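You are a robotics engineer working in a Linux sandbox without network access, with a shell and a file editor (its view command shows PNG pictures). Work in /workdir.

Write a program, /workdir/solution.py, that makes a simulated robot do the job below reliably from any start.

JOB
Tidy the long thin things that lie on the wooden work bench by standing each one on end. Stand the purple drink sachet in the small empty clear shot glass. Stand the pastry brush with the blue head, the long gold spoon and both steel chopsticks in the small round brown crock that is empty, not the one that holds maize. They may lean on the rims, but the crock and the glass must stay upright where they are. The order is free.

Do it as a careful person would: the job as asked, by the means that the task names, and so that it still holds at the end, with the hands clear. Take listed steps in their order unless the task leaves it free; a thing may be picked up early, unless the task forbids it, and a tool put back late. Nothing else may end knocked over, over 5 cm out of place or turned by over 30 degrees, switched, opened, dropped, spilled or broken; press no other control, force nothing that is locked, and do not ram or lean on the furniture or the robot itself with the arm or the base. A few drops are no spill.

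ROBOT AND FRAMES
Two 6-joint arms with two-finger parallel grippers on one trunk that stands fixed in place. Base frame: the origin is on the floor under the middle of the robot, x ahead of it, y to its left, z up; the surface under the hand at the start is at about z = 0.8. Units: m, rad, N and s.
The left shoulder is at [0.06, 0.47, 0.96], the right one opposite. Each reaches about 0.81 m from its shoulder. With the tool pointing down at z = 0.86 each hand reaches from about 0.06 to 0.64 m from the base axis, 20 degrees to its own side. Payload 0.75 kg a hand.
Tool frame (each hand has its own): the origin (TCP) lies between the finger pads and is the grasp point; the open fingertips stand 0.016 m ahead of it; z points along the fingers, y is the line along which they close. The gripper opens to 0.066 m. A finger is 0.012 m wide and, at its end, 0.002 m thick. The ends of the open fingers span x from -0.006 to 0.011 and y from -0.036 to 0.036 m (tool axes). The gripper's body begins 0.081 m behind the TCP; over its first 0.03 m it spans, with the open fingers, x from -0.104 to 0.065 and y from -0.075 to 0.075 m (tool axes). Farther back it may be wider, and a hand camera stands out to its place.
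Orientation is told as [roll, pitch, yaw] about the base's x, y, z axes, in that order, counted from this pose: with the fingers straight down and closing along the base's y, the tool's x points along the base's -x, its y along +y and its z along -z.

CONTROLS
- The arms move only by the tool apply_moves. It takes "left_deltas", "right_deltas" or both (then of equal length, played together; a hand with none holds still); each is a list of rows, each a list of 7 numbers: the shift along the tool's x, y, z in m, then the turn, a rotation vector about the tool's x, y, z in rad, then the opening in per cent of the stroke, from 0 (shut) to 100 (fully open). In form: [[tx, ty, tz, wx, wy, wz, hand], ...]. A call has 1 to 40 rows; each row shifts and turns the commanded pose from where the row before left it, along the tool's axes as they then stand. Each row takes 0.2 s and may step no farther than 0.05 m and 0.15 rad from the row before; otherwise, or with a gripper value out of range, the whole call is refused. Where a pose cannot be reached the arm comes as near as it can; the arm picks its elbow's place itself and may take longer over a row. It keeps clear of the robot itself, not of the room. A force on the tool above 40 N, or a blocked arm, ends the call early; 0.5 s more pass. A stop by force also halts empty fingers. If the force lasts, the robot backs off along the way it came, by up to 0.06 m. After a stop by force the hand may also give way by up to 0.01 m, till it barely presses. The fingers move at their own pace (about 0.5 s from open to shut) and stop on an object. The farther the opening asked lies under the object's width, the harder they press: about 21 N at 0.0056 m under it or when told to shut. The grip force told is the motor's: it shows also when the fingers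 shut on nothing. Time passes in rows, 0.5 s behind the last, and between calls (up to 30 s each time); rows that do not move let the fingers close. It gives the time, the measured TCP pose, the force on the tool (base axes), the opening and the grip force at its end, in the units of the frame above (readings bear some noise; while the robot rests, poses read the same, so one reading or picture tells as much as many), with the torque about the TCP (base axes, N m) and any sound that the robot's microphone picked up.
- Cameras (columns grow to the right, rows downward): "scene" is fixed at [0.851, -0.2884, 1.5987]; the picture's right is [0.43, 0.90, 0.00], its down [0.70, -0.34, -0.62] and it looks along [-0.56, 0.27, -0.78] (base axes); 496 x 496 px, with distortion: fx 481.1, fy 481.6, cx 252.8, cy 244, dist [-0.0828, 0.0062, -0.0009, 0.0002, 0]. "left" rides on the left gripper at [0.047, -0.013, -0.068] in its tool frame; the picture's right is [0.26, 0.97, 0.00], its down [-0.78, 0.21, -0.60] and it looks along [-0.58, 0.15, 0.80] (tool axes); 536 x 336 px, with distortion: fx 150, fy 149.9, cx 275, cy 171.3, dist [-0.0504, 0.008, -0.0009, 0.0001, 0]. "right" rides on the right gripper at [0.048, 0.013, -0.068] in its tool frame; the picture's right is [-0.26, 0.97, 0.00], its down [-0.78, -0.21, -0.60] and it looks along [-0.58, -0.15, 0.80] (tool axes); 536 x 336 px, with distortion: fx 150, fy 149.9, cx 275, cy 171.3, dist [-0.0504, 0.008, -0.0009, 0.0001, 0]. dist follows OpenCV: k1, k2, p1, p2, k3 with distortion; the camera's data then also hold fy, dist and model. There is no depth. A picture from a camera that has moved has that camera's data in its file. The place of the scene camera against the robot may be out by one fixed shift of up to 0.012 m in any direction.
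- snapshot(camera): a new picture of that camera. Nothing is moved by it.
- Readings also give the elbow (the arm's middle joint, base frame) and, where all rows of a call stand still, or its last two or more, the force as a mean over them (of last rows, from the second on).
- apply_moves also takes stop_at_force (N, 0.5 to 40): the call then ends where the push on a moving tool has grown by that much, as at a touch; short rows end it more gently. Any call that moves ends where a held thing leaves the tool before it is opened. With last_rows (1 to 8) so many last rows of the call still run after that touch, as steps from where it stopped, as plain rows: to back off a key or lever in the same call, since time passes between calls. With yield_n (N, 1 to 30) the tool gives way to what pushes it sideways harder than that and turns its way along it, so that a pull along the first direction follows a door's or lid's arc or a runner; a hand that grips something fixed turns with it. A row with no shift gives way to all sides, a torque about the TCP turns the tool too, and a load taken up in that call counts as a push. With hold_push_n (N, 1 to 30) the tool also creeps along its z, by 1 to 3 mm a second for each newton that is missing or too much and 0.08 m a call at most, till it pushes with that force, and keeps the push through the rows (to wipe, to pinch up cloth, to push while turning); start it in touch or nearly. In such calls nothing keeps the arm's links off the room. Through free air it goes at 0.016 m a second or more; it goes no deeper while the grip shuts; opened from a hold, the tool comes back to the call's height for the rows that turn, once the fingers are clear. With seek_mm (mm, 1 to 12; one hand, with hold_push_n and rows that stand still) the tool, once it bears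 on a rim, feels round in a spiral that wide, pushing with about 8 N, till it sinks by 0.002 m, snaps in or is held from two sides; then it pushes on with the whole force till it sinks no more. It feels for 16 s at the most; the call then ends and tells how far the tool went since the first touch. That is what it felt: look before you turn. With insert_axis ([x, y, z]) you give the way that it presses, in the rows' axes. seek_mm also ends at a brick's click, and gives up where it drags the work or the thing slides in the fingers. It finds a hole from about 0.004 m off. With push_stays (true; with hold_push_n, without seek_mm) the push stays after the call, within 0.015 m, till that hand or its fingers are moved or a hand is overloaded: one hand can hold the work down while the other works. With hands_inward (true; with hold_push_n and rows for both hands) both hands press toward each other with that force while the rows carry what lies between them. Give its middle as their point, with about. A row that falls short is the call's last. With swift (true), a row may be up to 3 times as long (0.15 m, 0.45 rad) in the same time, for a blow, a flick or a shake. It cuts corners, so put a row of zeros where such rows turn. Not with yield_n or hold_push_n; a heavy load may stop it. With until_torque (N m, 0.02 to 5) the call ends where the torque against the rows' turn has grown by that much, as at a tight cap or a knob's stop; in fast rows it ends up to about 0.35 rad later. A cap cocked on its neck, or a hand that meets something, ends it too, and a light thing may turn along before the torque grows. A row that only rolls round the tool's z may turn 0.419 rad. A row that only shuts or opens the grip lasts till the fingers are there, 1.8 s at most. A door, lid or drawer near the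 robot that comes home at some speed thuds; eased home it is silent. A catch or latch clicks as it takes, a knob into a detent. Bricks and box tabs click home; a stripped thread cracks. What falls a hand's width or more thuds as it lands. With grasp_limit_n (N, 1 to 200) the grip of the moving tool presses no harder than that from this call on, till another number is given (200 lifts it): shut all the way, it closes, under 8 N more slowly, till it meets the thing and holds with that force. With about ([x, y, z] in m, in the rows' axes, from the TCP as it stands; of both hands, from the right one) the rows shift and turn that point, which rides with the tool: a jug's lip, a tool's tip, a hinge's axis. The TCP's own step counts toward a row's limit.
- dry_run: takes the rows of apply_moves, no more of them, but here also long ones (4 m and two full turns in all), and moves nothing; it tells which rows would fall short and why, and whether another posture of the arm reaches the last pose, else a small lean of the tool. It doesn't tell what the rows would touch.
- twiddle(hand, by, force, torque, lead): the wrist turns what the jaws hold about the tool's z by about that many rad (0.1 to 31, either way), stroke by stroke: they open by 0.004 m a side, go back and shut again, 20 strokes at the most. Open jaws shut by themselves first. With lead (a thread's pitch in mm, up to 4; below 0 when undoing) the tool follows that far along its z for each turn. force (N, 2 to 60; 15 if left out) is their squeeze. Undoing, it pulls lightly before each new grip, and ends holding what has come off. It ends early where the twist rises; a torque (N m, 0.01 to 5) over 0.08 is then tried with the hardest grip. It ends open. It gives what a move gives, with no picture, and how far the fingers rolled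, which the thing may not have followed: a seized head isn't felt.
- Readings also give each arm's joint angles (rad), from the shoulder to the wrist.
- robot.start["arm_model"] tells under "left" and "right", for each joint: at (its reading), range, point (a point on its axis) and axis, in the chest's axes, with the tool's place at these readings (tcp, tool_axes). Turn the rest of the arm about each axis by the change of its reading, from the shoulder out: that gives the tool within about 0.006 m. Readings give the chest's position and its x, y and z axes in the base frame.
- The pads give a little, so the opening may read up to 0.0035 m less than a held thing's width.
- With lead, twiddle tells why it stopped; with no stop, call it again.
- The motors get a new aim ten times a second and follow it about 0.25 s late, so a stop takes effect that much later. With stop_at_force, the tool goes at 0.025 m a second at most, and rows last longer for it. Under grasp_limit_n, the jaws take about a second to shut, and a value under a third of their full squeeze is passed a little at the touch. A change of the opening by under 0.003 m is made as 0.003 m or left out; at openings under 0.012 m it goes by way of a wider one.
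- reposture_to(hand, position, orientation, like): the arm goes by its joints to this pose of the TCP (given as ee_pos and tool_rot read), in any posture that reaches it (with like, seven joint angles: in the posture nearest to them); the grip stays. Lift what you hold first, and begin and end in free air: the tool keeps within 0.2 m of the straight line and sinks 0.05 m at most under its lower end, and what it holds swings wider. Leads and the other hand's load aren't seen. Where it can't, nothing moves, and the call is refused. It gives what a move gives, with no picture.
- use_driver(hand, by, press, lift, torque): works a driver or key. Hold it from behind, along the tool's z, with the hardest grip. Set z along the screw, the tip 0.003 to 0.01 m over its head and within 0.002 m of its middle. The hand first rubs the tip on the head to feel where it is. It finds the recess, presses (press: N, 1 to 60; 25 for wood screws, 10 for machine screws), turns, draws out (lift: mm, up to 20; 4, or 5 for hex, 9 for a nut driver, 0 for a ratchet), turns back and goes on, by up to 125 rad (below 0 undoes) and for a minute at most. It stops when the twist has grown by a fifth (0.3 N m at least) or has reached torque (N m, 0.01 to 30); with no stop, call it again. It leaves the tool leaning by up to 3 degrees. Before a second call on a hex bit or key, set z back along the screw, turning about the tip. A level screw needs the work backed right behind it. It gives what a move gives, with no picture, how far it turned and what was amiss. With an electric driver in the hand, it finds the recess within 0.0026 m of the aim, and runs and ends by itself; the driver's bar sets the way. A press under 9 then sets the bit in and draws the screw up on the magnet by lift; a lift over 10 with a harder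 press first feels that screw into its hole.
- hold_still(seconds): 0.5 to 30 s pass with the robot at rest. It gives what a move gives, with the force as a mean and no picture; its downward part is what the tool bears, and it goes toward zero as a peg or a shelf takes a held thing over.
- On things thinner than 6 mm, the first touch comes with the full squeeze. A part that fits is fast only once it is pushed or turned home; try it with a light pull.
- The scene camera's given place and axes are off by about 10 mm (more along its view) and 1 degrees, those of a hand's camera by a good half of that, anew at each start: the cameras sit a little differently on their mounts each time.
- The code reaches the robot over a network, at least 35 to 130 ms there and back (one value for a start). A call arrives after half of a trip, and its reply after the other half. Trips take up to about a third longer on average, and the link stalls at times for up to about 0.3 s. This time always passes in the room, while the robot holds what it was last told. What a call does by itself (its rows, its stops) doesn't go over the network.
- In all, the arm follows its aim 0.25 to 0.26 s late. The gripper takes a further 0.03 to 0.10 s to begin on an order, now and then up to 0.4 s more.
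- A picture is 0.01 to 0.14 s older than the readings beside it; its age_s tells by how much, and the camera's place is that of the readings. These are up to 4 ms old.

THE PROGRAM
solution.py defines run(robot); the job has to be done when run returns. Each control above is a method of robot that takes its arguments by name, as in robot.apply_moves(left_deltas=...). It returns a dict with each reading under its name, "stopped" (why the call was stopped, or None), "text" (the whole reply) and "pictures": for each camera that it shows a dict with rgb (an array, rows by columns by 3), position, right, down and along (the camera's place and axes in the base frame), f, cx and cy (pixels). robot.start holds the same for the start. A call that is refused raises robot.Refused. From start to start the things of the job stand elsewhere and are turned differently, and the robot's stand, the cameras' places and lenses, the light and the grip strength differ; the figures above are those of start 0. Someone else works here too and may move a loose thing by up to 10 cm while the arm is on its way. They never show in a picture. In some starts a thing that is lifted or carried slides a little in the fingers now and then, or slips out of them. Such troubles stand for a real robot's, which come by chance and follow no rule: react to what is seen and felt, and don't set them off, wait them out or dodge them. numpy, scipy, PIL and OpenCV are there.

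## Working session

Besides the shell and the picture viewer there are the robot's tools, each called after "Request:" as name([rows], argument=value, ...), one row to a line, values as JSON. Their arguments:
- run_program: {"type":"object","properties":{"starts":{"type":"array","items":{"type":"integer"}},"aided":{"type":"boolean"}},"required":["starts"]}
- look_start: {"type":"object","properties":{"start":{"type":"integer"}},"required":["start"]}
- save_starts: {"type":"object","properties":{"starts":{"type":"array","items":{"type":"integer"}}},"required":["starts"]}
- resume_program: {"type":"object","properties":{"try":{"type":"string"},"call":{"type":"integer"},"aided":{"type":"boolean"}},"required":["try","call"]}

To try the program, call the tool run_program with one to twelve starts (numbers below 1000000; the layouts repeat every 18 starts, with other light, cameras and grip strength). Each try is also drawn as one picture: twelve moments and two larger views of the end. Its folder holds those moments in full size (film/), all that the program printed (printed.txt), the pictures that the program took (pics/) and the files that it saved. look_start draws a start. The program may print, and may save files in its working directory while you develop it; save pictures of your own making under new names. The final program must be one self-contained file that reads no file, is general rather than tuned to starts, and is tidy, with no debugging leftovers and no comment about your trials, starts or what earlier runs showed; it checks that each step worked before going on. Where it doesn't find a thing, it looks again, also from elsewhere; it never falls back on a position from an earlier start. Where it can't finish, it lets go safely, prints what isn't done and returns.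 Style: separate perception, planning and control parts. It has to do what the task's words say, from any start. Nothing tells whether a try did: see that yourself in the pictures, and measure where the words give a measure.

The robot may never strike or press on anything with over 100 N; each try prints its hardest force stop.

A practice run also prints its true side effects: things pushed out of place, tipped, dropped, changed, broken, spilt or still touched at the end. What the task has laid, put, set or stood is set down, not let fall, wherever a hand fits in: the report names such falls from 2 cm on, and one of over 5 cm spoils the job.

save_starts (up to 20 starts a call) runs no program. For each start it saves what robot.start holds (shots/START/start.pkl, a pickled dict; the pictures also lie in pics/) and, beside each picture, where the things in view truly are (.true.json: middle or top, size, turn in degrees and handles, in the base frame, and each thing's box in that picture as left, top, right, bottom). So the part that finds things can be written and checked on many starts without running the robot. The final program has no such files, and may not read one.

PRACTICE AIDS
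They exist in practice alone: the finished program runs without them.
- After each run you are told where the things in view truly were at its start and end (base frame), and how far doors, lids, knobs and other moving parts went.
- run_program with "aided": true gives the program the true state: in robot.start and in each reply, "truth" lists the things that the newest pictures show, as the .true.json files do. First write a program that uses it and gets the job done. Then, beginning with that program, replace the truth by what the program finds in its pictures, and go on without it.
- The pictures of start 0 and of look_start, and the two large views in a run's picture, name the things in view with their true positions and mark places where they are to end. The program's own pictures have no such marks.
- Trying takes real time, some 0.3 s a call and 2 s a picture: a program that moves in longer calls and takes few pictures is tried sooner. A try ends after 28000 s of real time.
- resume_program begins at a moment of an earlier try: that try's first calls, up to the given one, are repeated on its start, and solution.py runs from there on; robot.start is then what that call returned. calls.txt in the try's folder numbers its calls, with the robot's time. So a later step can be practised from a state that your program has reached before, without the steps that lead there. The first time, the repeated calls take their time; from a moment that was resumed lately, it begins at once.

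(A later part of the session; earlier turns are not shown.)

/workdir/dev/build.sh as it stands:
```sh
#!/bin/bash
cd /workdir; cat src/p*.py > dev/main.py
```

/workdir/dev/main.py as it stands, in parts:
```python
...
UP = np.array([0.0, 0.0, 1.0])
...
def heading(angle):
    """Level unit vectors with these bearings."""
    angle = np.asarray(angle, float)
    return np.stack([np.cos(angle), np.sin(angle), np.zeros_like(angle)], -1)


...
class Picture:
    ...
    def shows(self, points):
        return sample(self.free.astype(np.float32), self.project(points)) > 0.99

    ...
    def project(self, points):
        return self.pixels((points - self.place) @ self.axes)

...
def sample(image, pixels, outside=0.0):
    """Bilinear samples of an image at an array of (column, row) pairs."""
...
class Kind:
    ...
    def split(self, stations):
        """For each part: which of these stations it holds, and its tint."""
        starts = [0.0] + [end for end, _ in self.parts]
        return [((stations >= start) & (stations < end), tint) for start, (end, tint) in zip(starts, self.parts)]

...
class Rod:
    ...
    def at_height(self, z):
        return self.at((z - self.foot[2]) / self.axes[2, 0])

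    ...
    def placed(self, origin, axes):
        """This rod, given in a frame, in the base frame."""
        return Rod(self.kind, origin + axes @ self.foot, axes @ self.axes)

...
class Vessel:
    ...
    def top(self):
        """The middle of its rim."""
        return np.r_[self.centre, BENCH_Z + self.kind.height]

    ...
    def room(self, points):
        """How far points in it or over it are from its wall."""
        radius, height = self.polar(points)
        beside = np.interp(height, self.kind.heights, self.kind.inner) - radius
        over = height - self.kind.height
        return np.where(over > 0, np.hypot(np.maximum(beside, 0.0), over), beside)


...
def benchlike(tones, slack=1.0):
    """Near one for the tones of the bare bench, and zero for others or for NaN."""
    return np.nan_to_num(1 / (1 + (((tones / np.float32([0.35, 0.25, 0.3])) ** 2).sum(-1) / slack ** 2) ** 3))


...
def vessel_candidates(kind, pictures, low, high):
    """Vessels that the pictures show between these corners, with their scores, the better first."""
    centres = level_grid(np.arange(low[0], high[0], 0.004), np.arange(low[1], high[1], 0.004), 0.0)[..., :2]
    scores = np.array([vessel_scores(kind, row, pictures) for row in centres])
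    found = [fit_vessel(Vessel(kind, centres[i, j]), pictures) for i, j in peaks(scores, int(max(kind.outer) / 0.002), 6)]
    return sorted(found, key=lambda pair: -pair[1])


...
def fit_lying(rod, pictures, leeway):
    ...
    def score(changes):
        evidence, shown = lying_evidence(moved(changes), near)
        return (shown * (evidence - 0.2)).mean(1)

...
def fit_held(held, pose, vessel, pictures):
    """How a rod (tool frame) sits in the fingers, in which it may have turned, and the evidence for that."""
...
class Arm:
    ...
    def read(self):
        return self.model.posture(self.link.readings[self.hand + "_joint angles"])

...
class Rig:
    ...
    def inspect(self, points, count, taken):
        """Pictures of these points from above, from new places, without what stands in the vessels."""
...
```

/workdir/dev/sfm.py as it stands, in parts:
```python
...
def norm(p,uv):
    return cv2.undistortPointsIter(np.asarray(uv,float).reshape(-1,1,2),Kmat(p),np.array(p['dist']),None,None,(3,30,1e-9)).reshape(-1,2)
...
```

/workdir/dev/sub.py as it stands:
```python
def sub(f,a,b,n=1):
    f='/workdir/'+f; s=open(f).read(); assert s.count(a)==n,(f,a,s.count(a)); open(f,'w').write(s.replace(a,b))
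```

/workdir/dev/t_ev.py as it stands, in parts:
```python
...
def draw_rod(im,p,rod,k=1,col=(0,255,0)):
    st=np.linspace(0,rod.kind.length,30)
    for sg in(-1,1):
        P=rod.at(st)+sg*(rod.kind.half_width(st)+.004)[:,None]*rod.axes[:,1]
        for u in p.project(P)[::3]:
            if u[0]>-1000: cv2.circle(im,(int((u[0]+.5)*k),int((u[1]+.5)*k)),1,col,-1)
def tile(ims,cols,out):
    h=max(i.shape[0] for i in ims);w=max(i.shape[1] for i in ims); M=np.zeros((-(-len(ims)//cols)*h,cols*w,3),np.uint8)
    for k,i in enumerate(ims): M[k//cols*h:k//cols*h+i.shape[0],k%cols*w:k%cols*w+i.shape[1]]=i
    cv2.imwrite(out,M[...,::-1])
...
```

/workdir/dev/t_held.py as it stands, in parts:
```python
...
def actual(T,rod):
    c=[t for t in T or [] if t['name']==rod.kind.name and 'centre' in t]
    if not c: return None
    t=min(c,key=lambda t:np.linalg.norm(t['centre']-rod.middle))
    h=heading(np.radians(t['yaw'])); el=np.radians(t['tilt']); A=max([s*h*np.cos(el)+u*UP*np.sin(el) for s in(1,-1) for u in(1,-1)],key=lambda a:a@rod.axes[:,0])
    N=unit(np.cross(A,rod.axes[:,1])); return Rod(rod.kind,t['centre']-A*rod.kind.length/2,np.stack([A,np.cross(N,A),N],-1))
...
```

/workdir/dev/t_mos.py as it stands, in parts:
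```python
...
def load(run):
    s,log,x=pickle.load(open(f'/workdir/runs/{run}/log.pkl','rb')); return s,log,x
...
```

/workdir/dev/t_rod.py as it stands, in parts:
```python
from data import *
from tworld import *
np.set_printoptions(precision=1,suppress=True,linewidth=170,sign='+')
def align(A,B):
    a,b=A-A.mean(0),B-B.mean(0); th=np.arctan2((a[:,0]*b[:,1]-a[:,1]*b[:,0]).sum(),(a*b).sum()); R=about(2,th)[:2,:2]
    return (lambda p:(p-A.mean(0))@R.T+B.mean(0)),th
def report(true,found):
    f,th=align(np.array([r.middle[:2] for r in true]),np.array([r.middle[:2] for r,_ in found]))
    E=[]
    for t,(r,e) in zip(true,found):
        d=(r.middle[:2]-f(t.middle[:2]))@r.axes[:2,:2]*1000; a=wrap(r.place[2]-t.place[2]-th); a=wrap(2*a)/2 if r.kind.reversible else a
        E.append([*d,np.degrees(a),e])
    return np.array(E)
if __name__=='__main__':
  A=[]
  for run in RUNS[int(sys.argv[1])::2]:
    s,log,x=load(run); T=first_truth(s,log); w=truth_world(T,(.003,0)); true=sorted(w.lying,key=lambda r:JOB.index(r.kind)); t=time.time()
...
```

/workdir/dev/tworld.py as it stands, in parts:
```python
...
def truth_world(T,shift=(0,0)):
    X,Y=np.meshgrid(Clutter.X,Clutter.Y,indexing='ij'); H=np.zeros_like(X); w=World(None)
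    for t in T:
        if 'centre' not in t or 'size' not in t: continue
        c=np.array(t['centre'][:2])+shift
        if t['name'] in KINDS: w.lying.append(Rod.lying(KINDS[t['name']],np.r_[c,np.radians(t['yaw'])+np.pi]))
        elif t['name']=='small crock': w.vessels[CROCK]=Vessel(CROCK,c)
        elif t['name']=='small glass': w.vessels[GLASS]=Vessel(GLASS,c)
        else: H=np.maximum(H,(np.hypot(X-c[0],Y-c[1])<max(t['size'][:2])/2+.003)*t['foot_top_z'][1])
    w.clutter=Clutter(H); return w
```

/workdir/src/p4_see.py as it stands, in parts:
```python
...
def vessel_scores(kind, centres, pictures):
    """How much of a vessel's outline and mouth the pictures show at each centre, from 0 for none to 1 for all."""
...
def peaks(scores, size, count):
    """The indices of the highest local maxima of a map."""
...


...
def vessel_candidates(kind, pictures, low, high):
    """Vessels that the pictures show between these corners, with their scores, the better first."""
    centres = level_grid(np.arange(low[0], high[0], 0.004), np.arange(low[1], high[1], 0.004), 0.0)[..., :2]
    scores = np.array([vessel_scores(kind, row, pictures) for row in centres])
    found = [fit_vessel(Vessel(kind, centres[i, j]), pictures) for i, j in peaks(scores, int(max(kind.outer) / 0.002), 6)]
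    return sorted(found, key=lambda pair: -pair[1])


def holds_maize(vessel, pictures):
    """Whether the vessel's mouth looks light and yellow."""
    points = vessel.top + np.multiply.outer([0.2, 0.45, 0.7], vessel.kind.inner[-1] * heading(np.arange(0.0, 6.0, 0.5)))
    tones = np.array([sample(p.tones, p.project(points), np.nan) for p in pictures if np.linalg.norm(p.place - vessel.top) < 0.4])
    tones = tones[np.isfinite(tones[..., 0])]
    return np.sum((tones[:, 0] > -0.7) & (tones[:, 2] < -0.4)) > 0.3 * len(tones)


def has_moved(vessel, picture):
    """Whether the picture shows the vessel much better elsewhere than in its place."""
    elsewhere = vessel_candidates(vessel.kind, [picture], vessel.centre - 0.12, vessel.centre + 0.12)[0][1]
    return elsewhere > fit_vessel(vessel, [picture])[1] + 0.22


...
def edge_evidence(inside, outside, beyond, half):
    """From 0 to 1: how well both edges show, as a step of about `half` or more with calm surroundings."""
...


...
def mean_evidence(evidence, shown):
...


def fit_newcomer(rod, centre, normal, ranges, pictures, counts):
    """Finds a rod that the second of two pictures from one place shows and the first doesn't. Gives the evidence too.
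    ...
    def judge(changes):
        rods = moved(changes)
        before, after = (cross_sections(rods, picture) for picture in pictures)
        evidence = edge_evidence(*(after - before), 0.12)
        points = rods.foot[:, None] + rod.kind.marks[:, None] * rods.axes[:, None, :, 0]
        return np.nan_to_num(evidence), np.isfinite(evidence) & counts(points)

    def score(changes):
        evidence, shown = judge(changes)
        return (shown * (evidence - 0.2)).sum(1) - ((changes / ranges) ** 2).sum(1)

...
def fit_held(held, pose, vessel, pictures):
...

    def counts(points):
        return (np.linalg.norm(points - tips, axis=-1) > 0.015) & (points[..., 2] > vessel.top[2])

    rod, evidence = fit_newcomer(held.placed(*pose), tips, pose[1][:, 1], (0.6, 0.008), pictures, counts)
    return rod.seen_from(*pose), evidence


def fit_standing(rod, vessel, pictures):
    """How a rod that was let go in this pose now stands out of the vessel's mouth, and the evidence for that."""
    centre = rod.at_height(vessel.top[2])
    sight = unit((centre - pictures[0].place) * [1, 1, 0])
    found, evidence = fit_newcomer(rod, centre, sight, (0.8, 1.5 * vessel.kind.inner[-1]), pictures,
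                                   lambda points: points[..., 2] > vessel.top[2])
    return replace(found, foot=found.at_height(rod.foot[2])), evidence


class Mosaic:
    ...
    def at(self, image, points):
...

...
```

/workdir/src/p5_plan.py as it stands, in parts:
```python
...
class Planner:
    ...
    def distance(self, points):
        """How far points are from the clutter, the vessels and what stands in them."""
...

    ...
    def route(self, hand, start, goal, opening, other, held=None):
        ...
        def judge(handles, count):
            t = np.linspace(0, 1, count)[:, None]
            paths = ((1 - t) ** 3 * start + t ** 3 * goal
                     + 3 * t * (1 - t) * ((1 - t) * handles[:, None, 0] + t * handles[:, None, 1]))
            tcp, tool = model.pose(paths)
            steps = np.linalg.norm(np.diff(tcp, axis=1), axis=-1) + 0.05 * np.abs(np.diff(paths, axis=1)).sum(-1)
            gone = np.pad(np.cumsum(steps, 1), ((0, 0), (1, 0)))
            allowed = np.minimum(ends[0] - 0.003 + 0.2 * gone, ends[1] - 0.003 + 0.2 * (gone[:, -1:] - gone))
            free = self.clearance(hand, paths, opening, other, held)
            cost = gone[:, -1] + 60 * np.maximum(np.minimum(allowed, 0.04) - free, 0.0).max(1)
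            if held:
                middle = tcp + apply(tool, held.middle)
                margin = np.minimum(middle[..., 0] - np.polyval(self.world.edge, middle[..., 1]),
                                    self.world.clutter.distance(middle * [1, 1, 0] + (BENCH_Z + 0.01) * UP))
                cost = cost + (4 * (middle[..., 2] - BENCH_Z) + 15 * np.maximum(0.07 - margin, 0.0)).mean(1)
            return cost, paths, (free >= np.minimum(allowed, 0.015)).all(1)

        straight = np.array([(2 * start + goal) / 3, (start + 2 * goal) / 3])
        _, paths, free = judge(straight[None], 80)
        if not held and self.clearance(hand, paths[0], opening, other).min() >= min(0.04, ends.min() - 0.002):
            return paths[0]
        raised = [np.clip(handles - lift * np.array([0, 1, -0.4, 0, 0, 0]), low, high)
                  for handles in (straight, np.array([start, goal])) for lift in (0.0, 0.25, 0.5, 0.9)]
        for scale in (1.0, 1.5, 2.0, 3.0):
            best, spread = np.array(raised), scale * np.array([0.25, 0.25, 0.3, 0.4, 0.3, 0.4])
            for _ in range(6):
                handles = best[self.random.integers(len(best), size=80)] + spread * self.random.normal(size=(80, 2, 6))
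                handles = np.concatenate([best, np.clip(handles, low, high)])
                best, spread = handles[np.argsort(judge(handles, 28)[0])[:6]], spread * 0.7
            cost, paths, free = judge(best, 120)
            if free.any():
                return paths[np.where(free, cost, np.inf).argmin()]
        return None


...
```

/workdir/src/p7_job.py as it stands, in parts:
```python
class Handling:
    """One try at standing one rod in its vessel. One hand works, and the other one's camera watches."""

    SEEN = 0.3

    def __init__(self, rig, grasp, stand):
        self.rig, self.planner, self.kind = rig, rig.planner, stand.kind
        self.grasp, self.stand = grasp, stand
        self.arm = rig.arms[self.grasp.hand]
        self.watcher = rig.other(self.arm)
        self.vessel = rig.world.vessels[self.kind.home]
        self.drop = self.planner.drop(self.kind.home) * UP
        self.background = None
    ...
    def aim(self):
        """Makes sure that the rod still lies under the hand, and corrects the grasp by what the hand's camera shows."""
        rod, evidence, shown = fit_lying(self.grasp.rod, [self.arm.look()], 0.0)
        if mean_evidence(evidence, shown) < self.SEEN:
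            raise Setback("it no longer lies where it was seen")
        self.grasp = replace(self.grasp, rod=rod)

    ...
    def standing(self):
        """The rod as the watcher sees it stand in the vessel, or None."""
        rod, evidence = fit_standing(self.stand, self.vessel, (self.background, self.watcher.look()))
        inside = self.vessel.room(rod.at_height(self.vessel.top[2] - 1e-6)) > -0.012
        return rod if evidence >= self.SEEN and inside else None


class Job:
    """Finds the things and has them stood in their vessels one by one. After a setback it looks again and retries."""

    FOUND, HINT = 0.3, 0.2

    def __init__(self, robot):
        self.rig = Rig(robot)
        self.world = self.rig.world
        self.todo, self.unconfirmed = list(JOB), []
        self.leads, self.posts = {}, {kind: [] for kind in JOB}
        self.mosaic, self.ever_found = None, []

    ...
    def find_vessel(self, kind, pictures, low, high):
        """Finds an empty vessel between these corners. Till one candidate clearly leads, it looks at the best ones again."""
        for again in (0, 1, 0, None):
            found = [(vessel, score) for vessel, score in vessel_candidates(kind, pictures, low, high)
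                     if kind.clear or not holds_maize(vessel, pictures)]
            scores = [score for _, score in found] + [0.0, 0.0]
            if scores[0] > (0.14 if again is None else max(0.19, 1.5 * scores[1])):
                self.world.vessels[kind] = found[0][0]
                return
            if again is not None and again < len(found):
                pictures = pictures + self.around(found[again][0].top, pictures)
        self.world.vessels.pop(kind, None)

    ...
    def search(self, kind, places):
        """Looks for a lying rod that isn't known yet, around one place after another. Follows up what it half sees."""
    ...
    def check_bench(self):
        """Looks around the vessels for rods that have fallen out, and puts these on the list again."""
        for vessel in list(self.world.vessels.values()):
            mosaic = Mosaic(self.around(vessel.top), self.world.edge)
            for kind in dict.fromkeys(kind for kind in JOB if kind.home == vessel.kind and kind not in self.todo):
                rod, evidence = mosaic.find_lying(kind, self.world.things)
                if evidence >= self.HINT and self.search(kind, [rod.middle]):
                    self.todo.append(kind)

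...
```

```bash
cd /workdir/dev; python - <<'E'
from sub import sub
f='src/p5_plan.py'
sub(f,'return cost, paths, (free >= np.minimum(allowed, 0.015)).all(1)','return cost, paths, (np.minimum(allowed, 0.015) - free).max(1)')
sub(f,'''        _, paths, free = judge(straight[None], 80)
''','''        paths = judge(straight[None], 80)[1]
''')
sub(f,'for scale in (1.0, 1.5, 2.0, 3.0):','for scale, slack in ((1.0, 0.0), (1.5, 0.0), (2.0, 0.0), (1.0, 0.003), (3.0, 0.005), (1.5, 0.007)):')
sub(f,'''            cost, paths, free = judge(best, 120)
            if free.any():
                return paths[np.where(free, cost, np.inf).argmin()]
''','''            cost, paths, lack = judge(best, 120)
            if lack.min() <= slack:
                return paths[np.where(lack <= slack, cost, np.inf).argmin()]
''')
sub('src/p4_see.py','''    found, evidence = fit_newcomer(rod, centre, sight, (0.8, 1.5 * vessel.kind.inner[-1]), pictures,
                                   lambda points: points[..., 2] > vessel.top[2])
''','''
    def counts(points):
        return (vessel.room(points) > -0.008).all(-1, keepdims=True) & (points[..., 2] > vessel.top[2])

    found, evidence = fit_newcomer(rod, centre, sight, (0.8, 1.5 * vessel.kind.inner[-1]), pictures, counts)
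''')
sub('src/p7_job.py','''        inside = self.vessel.room(rod.at_height(self.vessel.top[2] - 1e-6)) > -0.012
        return rod if evidence >= self.SEEN and inside else None
''','''        return rod if evidence >= self.SEEN else None
''')
E
cd ..; sh dev/build.sh; cd dev; rm -f ../pics/a.png; cat > t_st2.py <<'E'
from t_held import *
import glob,os,main
ims=[]
for run in sys.argv[1:]:
  for d in sorted(glob.glob('/workdir/runs/%s*'%run)):
    s,log,x=load(os.path.basename(d)); out=[]
    for e in x['ev']:
        if e[0]=='standing':
            _,old,v,pics=e[3:]; t=actual(e[2],old); new,evd=main.fit_standing(old,v,pics); p=pics[1]
            err=1000*new.distance(t.at(t.kind.length-0.005)); px=np.linalg.norm(p.project(new.at_height(t.at(.8*t.kind.length)[2]))-p.project(t.at(.8*t.kind.length)))
            out.append('%s %.2f e%.0f px%.0f'%(old.kind.name.split()[-1][:2],evd,err,px))
            if err>25:
                c=p.project(old.at(0.13)).astype(int); x0=np.clip(c[0]-110,0,536-220); y0=np.clip(c[1]-90,0,336-180)
                a=(255*(p.rgb/255)**0.6).astype(np.uint8); b=np.clip(128+150*np.nan_to_num(p.tones-pics[0].tones),0,255).astype(np.uint8)
                draw_rod(a,p,new,col=(255,0,0)); draw_rod(a,p,t)
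                ims+=[cv2.resize(im[y0:y0+180,x0:x0+220],None,fx=1.6,fy=1.6,interpolation=cv2.INTER_CUBIC) for im in (a,b)]
    print(os.path.basename(d)[-3:],' | '.join(out))
if ims: tile(ims[:16],4,'/workdir/pics/a.png')
E
python t_st2.py 011
```

```text
201 sa 0.58 e10 px12 | br 0.71 e2 px6 | sp 0.74 e3 px3 | ch 0.55 e103 px62 | ch 0.68 e5 px1
204 sa 0.51 e2 px4 | br 0.74 e-2 px3 | sp 0.57 e11 px10 | ch 0.72 e12 px5 | ch 0.61 e3 px3
205 sa 0.66 e-2 px1 | br 0.73 e1 px3 | sp 0.76 e-0 px1 | ch 0.58 e22 px28 | ch 0.52 e1 px4
206 sa 0.57 e3 px10 | br 0.81 e0 px2 | sp 0.56 e-1 px1 | ch 0.70 e1 px2 | ch 0.57 e100 px78
207 sa 0.63 e-2 px2 | br 0.62 e-2 px3 | sp 0.68 e7 px8 | ch 0.65 e2 px1 | ch 0.59 e3 px3
208 sa 0.60 e0 px4 | br 0.76 e-0 px2 | sp 0.59 e3 px2 | ch 0.60 e0 px3 | ch 0.63 e-1 px0
209 sa 0.65 e2 px3 | br 0.71 e-4 px1 | sp 0.38 e45 px72 | ch 0.57 e23 px3 | ch 0.50 e46 px72
210 sa 0.66 e-1 px1 | br 0.76 e2 px4 | sp 0.70 e-2 px1 | ch 0.62 e52 px42 | ch 0.63 e15 px5
```

View /workdir/pics/a.png

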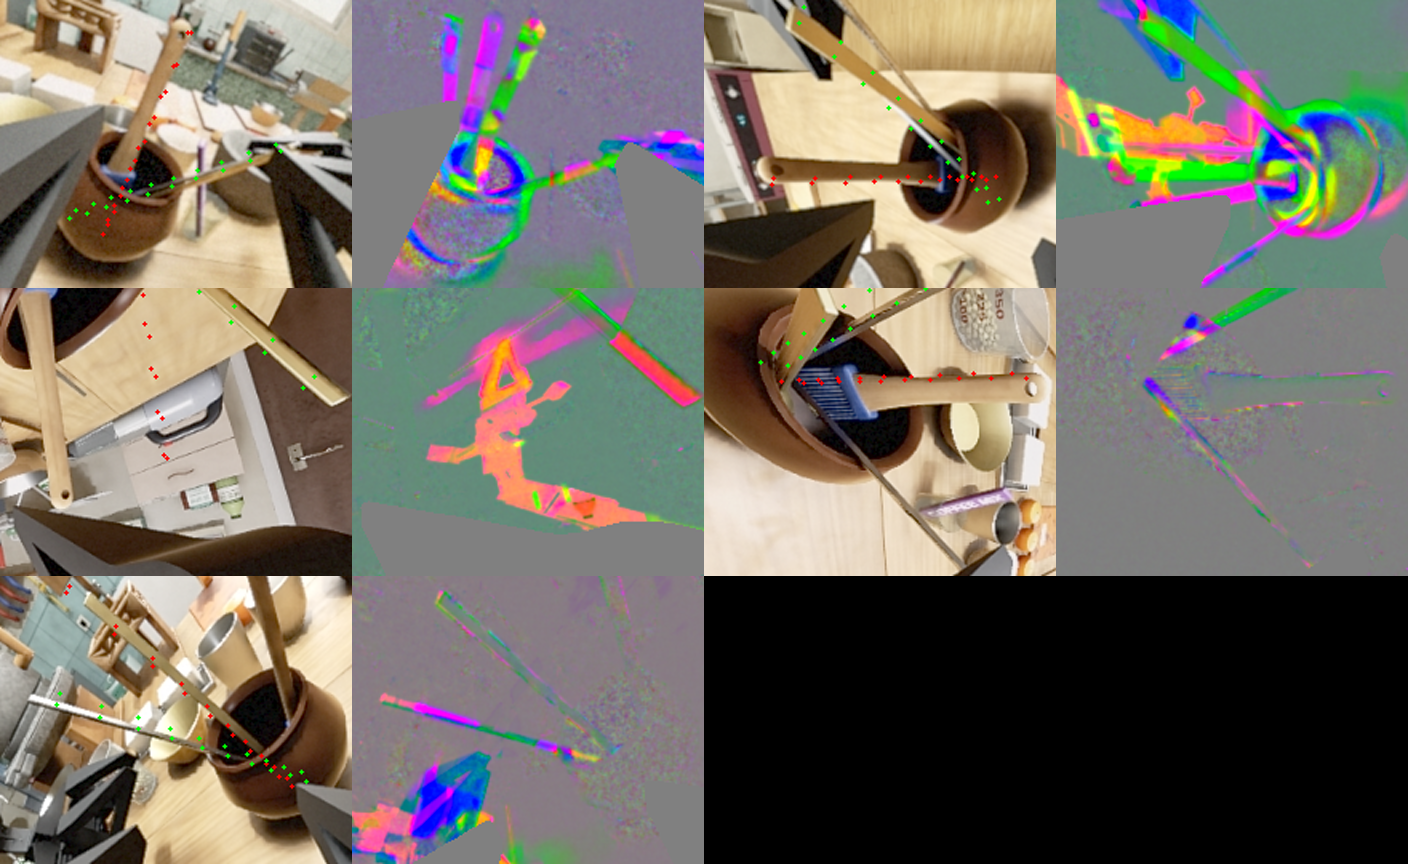

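```bash
cd /workdir/dev; cat > t_st3.py <<'E'
from t_held import *
import glob,os,main,inspect,itertools
src=inspect.getsource(main.fit_newcomer)
EV=[]
for run in ('010','011'):
  for d in sorted(glob.glob('/workdir/runs/%s*'%run)):
    s,log,x=load(os.path.basename(d))
    for e in x['ev']:
        if e[0]=='plan': g=e[3]
        if e[0]=='standing': EV.append(('s',e[4],e[5],e[6],actual(e[2],e[4])))
        if e[0]=='held' and run=='011': EV.append(('h',g.held,e[5],e[6],e[7],actual(e[2],e[4].placed(*e[5]))))
    del s,log,x
for half,off in ((0.12,0.2),(0.2,0.2),(0.3,0.2),(0.2,0.35),(0.3,0.3),(0.45,0.15)):
    exec(src.replace('0.12)','%g)'%half).replace('evidence - 0.2','evidence - %g'%off),main.__dict__)
    S=[];H=[]
    for e in EV:
        t=e[-1]
        if t is None: continue
        if e[0]=='s':
            new,evd=main.fit_standing(*e[1:4]); S.append((evd,1000*new.distance(t.at(t.kind.length-0.005))))
        else:
            new,evd=main.fit_held(*e[1:5]); H.append((evd,1000*np.linalg.norm((new.placed(*e[2]).foot-t.foot)[:2]),np.degrees(np.arccos(min(1,new.placed(*e[2]).axes[:,0]@t.axes[:,0])))))
    S=np.array(S);H=np.array(H); bad=S[:,1]>25
    print(half,off,'stand n',len(S),'bad',['%.2f/%.0f'%tuple(v) for v in S[bad]],'good min ev %.2f %.2f'%tuple(np.sort(S[~bad,0])[:2]),'| held ev min %.2f'%H[:,0].min(),'err %.1f 95%% %.1f max %.1f ang %.2f'%(H[:,1].mean(),np.percentile(H[:,1],95),H[:,1].max(),H[:,2].mean()),flush=True)
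E
python t_st3.py
```

```text
0.12 0.2 stand n 61 bad ['0.38/286', '0.67/28', '0.55/103', '0.57/100', '0.38/45', '0.50/46', '0.62/52'] good min ev 0.47 0.49 | held ev min 0.40 err 4.0 95% 6.9 max 22.4 ang 1.20
0.2 0.2 stand n 61 bad ['0.28/281', '0.69/28', '0.55/105', '0.60/77', '0.34/45'] good min ev 0.45 0.46 | held ev min 0.32 err 3.9 95% 6.7 max 22.0 ang 1.04
0.3 0.2 stand n 61 bad ['0.27/328', '0.65/28', '0.52/105', '0.56/28', '0.62/85', '0.29/45'] good min ev 0.36 0.36 | held ev min 0.25 err 3.6 95% 6.3 max 16.6 ang 0.94
0.2 0.35 stand n 61 bad ['0.00/266', '0.69/28', '0.55/105', '0.60/77'] good min ev 0.46 0.47 | held ev min 0.32 err 3.9 95% 6.7 max 22.0 ang 1.06
0.3 0.3 stand n 61 bad ['0.41/34', '0.00/266', '0.65/28', '0.52/105', '0.56/28', '0.62/85'] good min ev 0.00 0.36 | held ev min 0.25 err 3.6 95% 5.9 max 16.6 ang 0.94
0.45 0.15 stand n 61 bad ['0.36/34', '0.49/42', '0.00/266', '0.54/28', '0.44/105', '0.49/28', '0.60/85', '0.54/58', '0.22/46'] good min ev 0.27 0.28 | held ev min 0.17 err 3.5 95% 5.7 max 11.9 ang 0.90
```

```bash
cd /workdir/dev; python - <<'E'
from sub import sub
sub('src/p4_see.py','evidence = edge_evidence(*(after - before), 0.12)','evidence = edge_evidence(*(after - before), 0.2)')
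sub('src/p4_see.py','return (shown * (evidence - 0.2)).sum(1) - ((changes','return (shown * (evidence - 0.3)).sum(1) - ((changes')
f='src/p7_job.py'
sub(f,'    SEEN = 0.3\n','    UNMOVED, SEEN = 0.3, 0.25\n')
sub(f,'if mean_evidence(evidence, shown) < self.SEEN:','if mean_evidence(evidence, shown) < self.UNMOVED:')
sub(f,'FOUND, HINT = 0.3, 0.2','FOUND, HINT = 0.33, 0.2')
sub(f,'if evidence >= self.HINT and self.search(kind, [rod.middle]):','if evidence >= self.FOUND - 0.05 and self.search(kind, [rod.middle]):')
E
cd ..; sh dev/build.sh; cd dev; rm -f ../pics/a.png; cat > t_gl.py <<'E'
from t_held import *
import glob,os,main
ims=[]
for run in sys.argv[1:]:
    s,log,x=load(run)
    g=[t for i in range(45) for t in log[i][2].get('truth') or [] if t['name']=='small glass'][0]['centre']
    for e in x['ev']:
        if e[0]=='vessel' and e[3][0][0].kind.clear:
            print(run,e[1],len(e[4]),'true',np.round(g[:2],3).tolist(),[(np.round(v.centre,3).tolist(),round(sc,2)) for v,sc in e[3][:4]]); last=e
    for v,sc in last[3][:2]:
        ps=[(main.vessel_scores(v.kind,v.centre[None],[p])[0],np.linalg.norm(p.place-v.top),p) for p in last[4] if p.shows(v.top[None])[0] and np.linalg.norm(p.place-v.top)<0.45]
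        print('   ',' '.join('%.2f@%.2f'%q[:2] for q in ps))
        for sc,d,p in sorted(ps,key=lambda q:q[1])[:8]:
            c=p.project(v.top-0.028*UP).astype(int); im=cv2.copyMakeBorder(p.rgb,40,40,40,40,0)[c[1]:c[1]+80,c[0]:c[0]+80]
            im=cv2.resize(im,None,fx=2.2,fy=2.2,interpolation=cv2.INTER_CUBIC); cv2.putText(im,'%.2f'%sc,(2,14),0,.5,(255,0,0),1); ims.append(im)
        while len(ims)%8: ims.append(0*ims[0])
tile(ims,8,'/workdir/pics/a.png')
E
python t_gl.py 011_start205 011_start204 011_start208
```

```text
011_start205 45 20 true [0.548, -0.144] [([0.544, -0.146], np.float64(0.2)), ([0.645, -0.04], np.float64(0.18)), ([0.609, 0.321], np.float64(0.1)), ([0.648, 0.045], np.float64(0.1))]
011_start205 51 23 true [0.548, -0.144] [([0.544, -0.146], np.float64(0.19)), ([0.645, -0.04], np.float64(0.18)), ([0.609, 0.321], np.float64(0.1)), ([0.648, 0.045], np.float64(0.1))]
011_start205 57 26 true [0.548, -0.144] [([0.544, -0.146], np.float64(0.18)), ([0.645, -0.04], np.float64(0.15)), ([0.609, 0.321], np.float64(0.1)), ([0.648, 0.045], np.float64(0.08))]
011_start205 63 29 true [0.548, -0.144] [([0.544, -0.146], np.float64(0.17)), ([0.645, -0.04], np.float64(0.15)), ([0.609, 0.321], np.float64(0.1)), ([0.648, 0.045], np.float64(0.08))]
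    0.06@0.34 0.11@0.33 0.01@0.28 0.15@0.29 0.10@0.32 0.15@0.33 0.06@0.37 0.13@0.22 0.10@0.32 0.11@0.29 0.12@0.31 0.10@0.34 0.04@0.38 0.05@0.41 0.13@0.35 0.08@0.32 0.02@0.29 0.05@0.35
    0.09@0.29 0.08@0.36 0.09@0.37 0.11@0.31 0.00@0.43 0.13@0.35 0.00@0.40 0.03@0.39
011_start204 45 20 true [0.573, -0.056] [([0.569, -0.055], np.float64(0.23)), ([0.681, -0.025], np.float64(0.14)), ([0.684, 0.045], np.float64(0.14)), ([0.626, -0.112], np.float64(0.11))]
    0.00@0.42 0.17@0.31 0.05@0.39 0.16@0.31 0.13@0.30 0.20@0.25 0.06@0.41 0.15@0.30
    0.07@0.39 0.08@0.32 0.11@0.38 0.04@0.38 0.08@0.31 0.07@0.37
011_start208 45 20 true [0.415, -0.019] [([0.415, -0.02], np.float64(0.28)), ([0.647, -0.039], np.float64(0.16)), ([0.6, 0.312], np.float64(0.13)), ([0.648, 0.045], np.float64(0.1))]
    0.19@0.25 0.14@0.24 0.16@0.33 0.17@0.24 0.19@0.24 0.12@0.36
    0.11@0.31 0.01@0.40 0.07@0.36 0.07@0.36 0.10@0.30 0.00@0.43 0.13@0.36
```

View /workdir/pics/a.png

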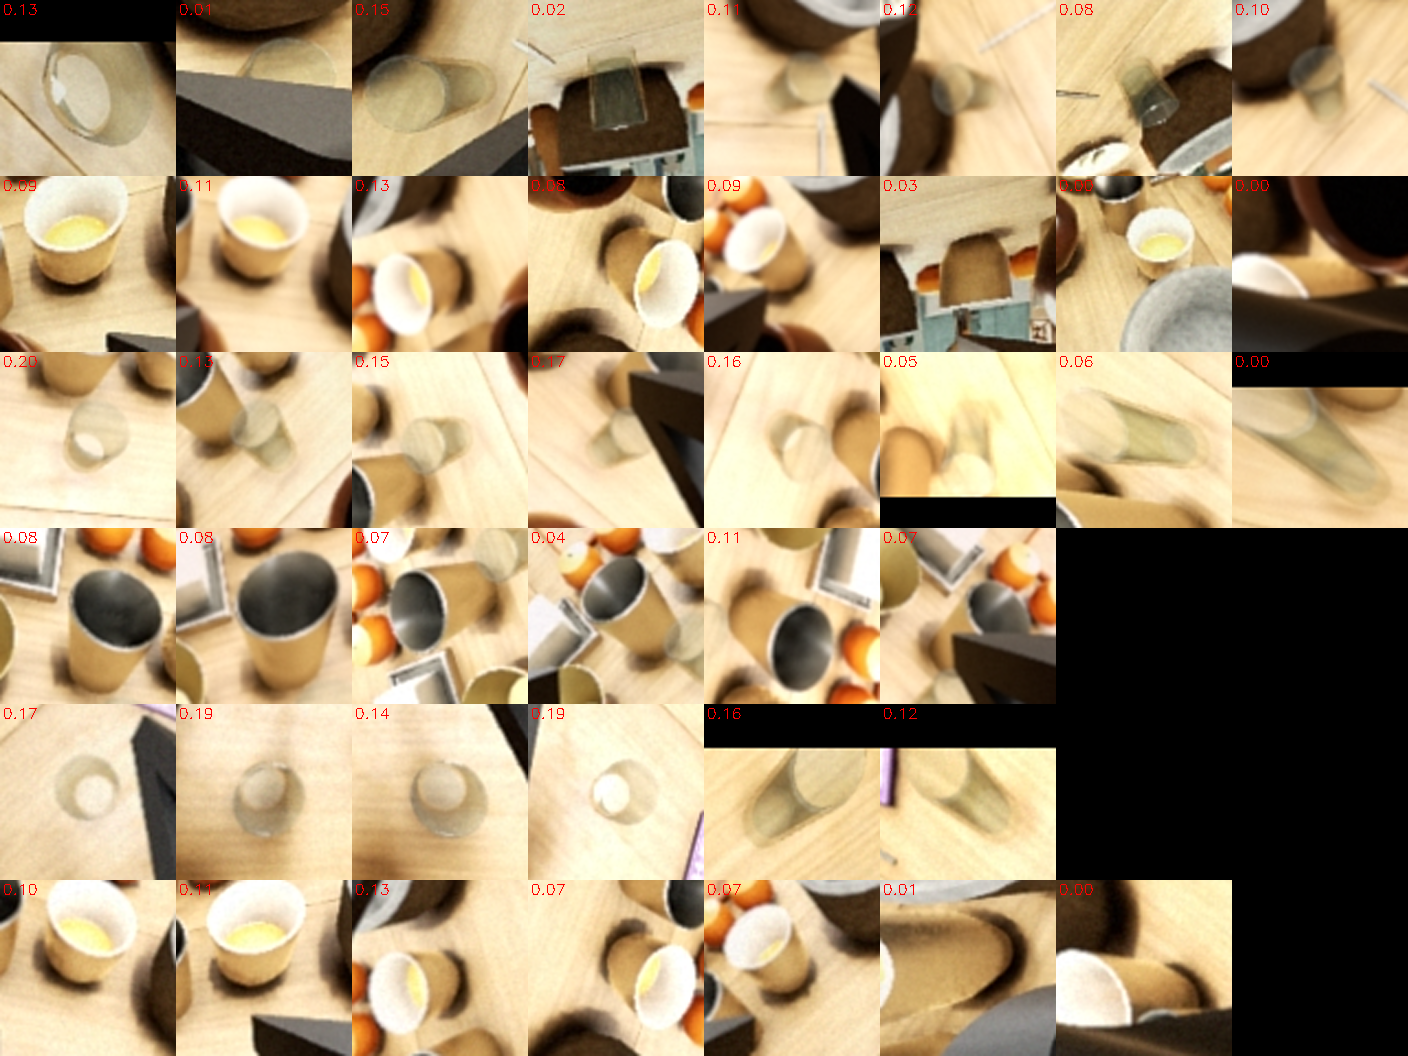

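```bash
cd /workdir/dev; cat > t_gl2.py <<'E'
from t_held import *
import glob,os,main,pickle
np.set_printoptions(precision=2,suppress=True,linewidth=170)
out=[]
for run in ('008','009','010','011'):
  for d in sorted(glob.glob('/workdir/runs/%s*'%run)):
    s,log,x=load(os.path.basename(d))
    if 'pics' not in x: print(d,list(x)); continue
    pics=x['pics'][:20]
    g=[t for i in range(45) for t in log[i][2].get('truth') or [] if t['name']=='small glass']
    g=np.array(g[0]['centre'][:2]) if g else [t for t in s['truth'] if t['name']=='small glass'][0]['centre'][:2]
    c=main.vessel_candidates(GLASS,pics,(0.3,-.6),(.68,.6))
    rows=[]
    for v,sc in c[:5]:
        T=[];B=[];Wt=[]
        for p in pics:
            dd=np.linalg.norm(p.place-v.top)
            if dd>0.45: continue
            base=np.r_[v.centre,0.8]
            pts=(base+np.multiply.outer([0.006,0.02,0.035,0.05],UP))[:,None]+0.012*heading(np.arange(6)*np.pi/3)
            T.append(sample(p.tones,p.project(pts.reshape(-1,3)),np.nan))
        T=np.concatenate(T); T=T[np.isfinite(T[:,0])]
        rows.append((np.linalg.norm(v.centre-g)<0.012,sc,T))
    out.append((os.path.basename(d),rows))
pickle.dump(out,open('/tmp/gl.pkl','wb'))
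for n,rows in out:
    print(n[-3:],' | '.join('%s%.2f %s b%.2f'%('*' if ok else ' ',sc,np.median(T,0),benchlike(T,1.2).mean()) for ok,sc,T in rows[:3]))
E
python t_gl2.py
```

```text
101 *0.28 [-0.24 -0.01 -0.14] b0.63 |  0.11 [-0.44 +0.37 -0.55] b0.11 |  0.11 [-0.44 +0.03 -0.05] b0.37
102 *0.22 [-0.23 +0.06 -0.2 ] b0.61 |  0.11 [-0.33 +0.33 -0.63] b0.13 |  0.11 [-0.36 +0.11 -0.16] b0.42
103 *0.23 [-0.2  -0.   -0.11] b0.62 |  0.11 [-0.38 +0.32 -0.57] b0.19 |  0.10 [-0.36 +0.08 -0.13] b0.42
104 *0.28 [-0.18 -0.03 -0.16] b0.71 |  0.12 [-0.52 +0.36 -0.65] b0.11 |  0.11 [-0.35 +0.28 -0.6 ] b0.17
105 *0.28 [-0.17 +0.01 -0.14] b0.68 |  0.11 [-0.48 +0.39 -0.68] b0.04 |  0.11 [-0.4  +0.11 -0.22] b0.34
106 *0.23 [-0.14 +0.07 -0.23] b0.61 |  0.12 [-0.28 +0.14 -0.2 ] b0.48 |  0.10 [-0.59 +0.49 -0.7 ] b0.09
107 *0.28 [-0.14 -0.02 -0.11] b0.60 |  0.14 [-0.4  +0.3  -0.62] b0.10 |  0.11 [-0.38 +0.02 -0.14] b0.44
108 *0.30 [-0.2  +0.   -0.17] b0.65 |  0.14 [-0.42 +0.4  -0.63] b0.09 |  0.11 [-0.54 +0.41 -0.66] b0.08
109 *0.23 [-0.25 -0.04 -0.09] b0.69 |  0.12 [-0.41 +0.28 -0.43] b0.22 |  0.09 [-0.59 +0.41 -0.63] b0.06
110 *0.29 [-0.1  +0.02 -0.19] b0.59 |  0.12 [-0.33 +0.09 -0.23] b0.45 |  0.10 [-0.43 +0.09 -0.43] b0.21
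111 *0.29 [-0.14 +0.   -0.17] b0.71 |  0.11 [-0.38 +0.09 -0.18] b0.40 |  0.10 [-0.06 +0.04 -0.07] b0.70
112 *0.29 [-0.13 -0.01 -0.12] b0.72 |  0.14 [-0.38 +0.31 -0.63] b0.11 |  0.13 [-0.45 +0.31 -0.54] b0.22
113 *0.20 [-0.31 +0.02 -0.21] b0.53 |  0.17 [-0.5  +0.37 -0.62] b0.15 |  0.13 [-0.32 -0.03 -0.06] b0.54
114 *0.24 [-0.23 +0.03 -0.21] b0.59 |  0.12 [-0.43 +0.37 -0.56] b0.13 |  0.12 [-0.59 +0.44 -0.66] b0.09
201 *0.24 [-0.14 +0.   -0.15] b0.71 |  0.12 [-0.36 +0.06 -0.13] b0.45 |  0.10 [-0.46 +0.11 -0.32] b0.27
202 *0.30 [-0.13 -0.03 -0.12] b0.70 |  0.14 [-0.41 +0.33 -0.62] b0.08 |  0.11 [-0.6  +0.39 -0.67] b0.05
203 *0.19 [-0.31 +0.03 -0.2 ] b0.51 |  0.12 [-0.35 -0.02 -0.05] b0.47 |  0.11 [-0.42 +0.35 -0.56] b0.23
204 *0.23 [-0.18 +0.02 -0.2 ] b0.70 |  0.14 [-0.48 +0.11 -0.26] b0.28 |  0.13 [-0.85 -0.07 +0.16] b0.06
205 *0.20 [-0.29 +0.02 -0.2 ] b0.51 |  0.18 [-0.38 +0.34 -0.64] b0.12 |  0.11 [-0.4  +0.08 -0.19] b0.37
206 *0.34 [-0.18 -0.02 -0.18] b0.69 |  0.10 [-0.37 -0.03 -0.05] b0.41 |  0.10 [-0.46 +0.37 -0.57] b0.21
201 *0.25 [-0.14 +0.01 -0.16] b0.70 |  0.12 [-0.37 +0.06 -0.13] b0.43 |  0.10 [-0.84 +0.31 -0.43] b0.16
204 *0.23 [-0.16 +0.05 -0.21] b0.66 |  0.14 [-0.85 -0.1  +0.18] b0.06 |  0.14 [-0.48 +0.12 -0.24] b0.29
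205 *0.20 [-0.29 +0.02 -0.2 ] b0.52 |  0.18 [-0.38 +0.34 -0.62] b0.12 |  0.10 [-0.4  +0.06 -0.16] b0.39
206 *0.34 [-0.18 -0.02 -0.18] b0.69 |  0.10 [-0.46 +0.38 -0.57] b0.20 |  0.10 [-0.37 -0.04 -0.04] b0.40
207 *0.23 [-0.25 -0.   -0.23] b0.58 |  0.11 [-0.38 -0.   -0.08] b0.43 |  0.11 [-0.24 +0.02 -0.45] b0.27
208 *0.28 [-0.09 -0.01 -0.06] b0.70 |  0.16 [-0.31 +0.26 -0.55] b0.17 |  0.13 [-0.3  +0.07 -0.12] b0.53
209 *0.24 [-0.24 +0.02 -0.2 ] b0.58 |  0.10 [-0.37 +0.09 -0.12] b0.38 |  0.09 [-0.37 +0.32 -0.55] b0.11
210 *0.25 [-0.29 -0.02 -0.13] b0.57 |  0.12 [-0.44 +0.35 -0.6 ] b0.09 |  0.12 [-0.67 +0.4  -0.56] b0.08
```

```bash
cd /workdir/dev; python - <<'E'
from sub import sub
s=open('/workdir/src/p4_see.py').read()
a=s.index('def holds_maize'); b=s.index('def has_moved')
s=s[:a]+'''def tones_at(points, pictures):
    """The tones of these points in all the pictures that show them from near by."""
    tones = [sample(p.tones, p.project(points), np.nan) for p in pictures if np.linalg.norm(p.place - points.mean(0)) < 0.43]
    tones = np.reshape(tones, (-1, 3))
    return tones[np.isfinite(tones[:, 0])]


def holds_maize(vessel, pictures):
    """Whether the vessel's mouth looks light and yellow."""
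    ring = vessel.kind.inner[-1] * heading(np.arange(0.0, 6.0, 0.5))
    tones = tones_at(vessel.top + np.concatenate([share * ring for share in (0.2, 0.45, 0.7)]), pictures)
    return np.sum((tones[:, 0] > -0.7) & (tones[:, 2] < -0.4)) > 0.3 * len(tones)


def is_clear(vessel, pictures):
    """Whether the bench shows through the vessel."""
    ring = vessel.top + 0.5 * vessel.kind.outer[-1] * heading(np.arange(6) * np.pi / 3)
    tones = tones_at(np.concatenate([ring - share * vessel.kind.height * UP for share in (0.1, 0.4, 0.65, 0.9)]), pictures)
    return benchlike(tones, 1.2).sum() > 0.33 * len(tones)


'''+s[b:]
open('/workdir/src/p4_see.py','w').write(s)
sub('src/p7_job.py','if kind.clear or not holds_maize(vessel, pictures)]','if (is_clear(vessel, pictures) if kind.clear else not holds_maize(vessel, pictures))]')
sub('src/p4_see.py','peaks(scores, int(max(kind.outer) / 0.002), 6)]','peaks(scores, int(max(kind.outer) / 0.002), 8)]')
E
cd ..; sh dev/build.sh; python -c "
import sys; sys.path.insert(0,'dev'); import spy"
```

```text
(no output)
```

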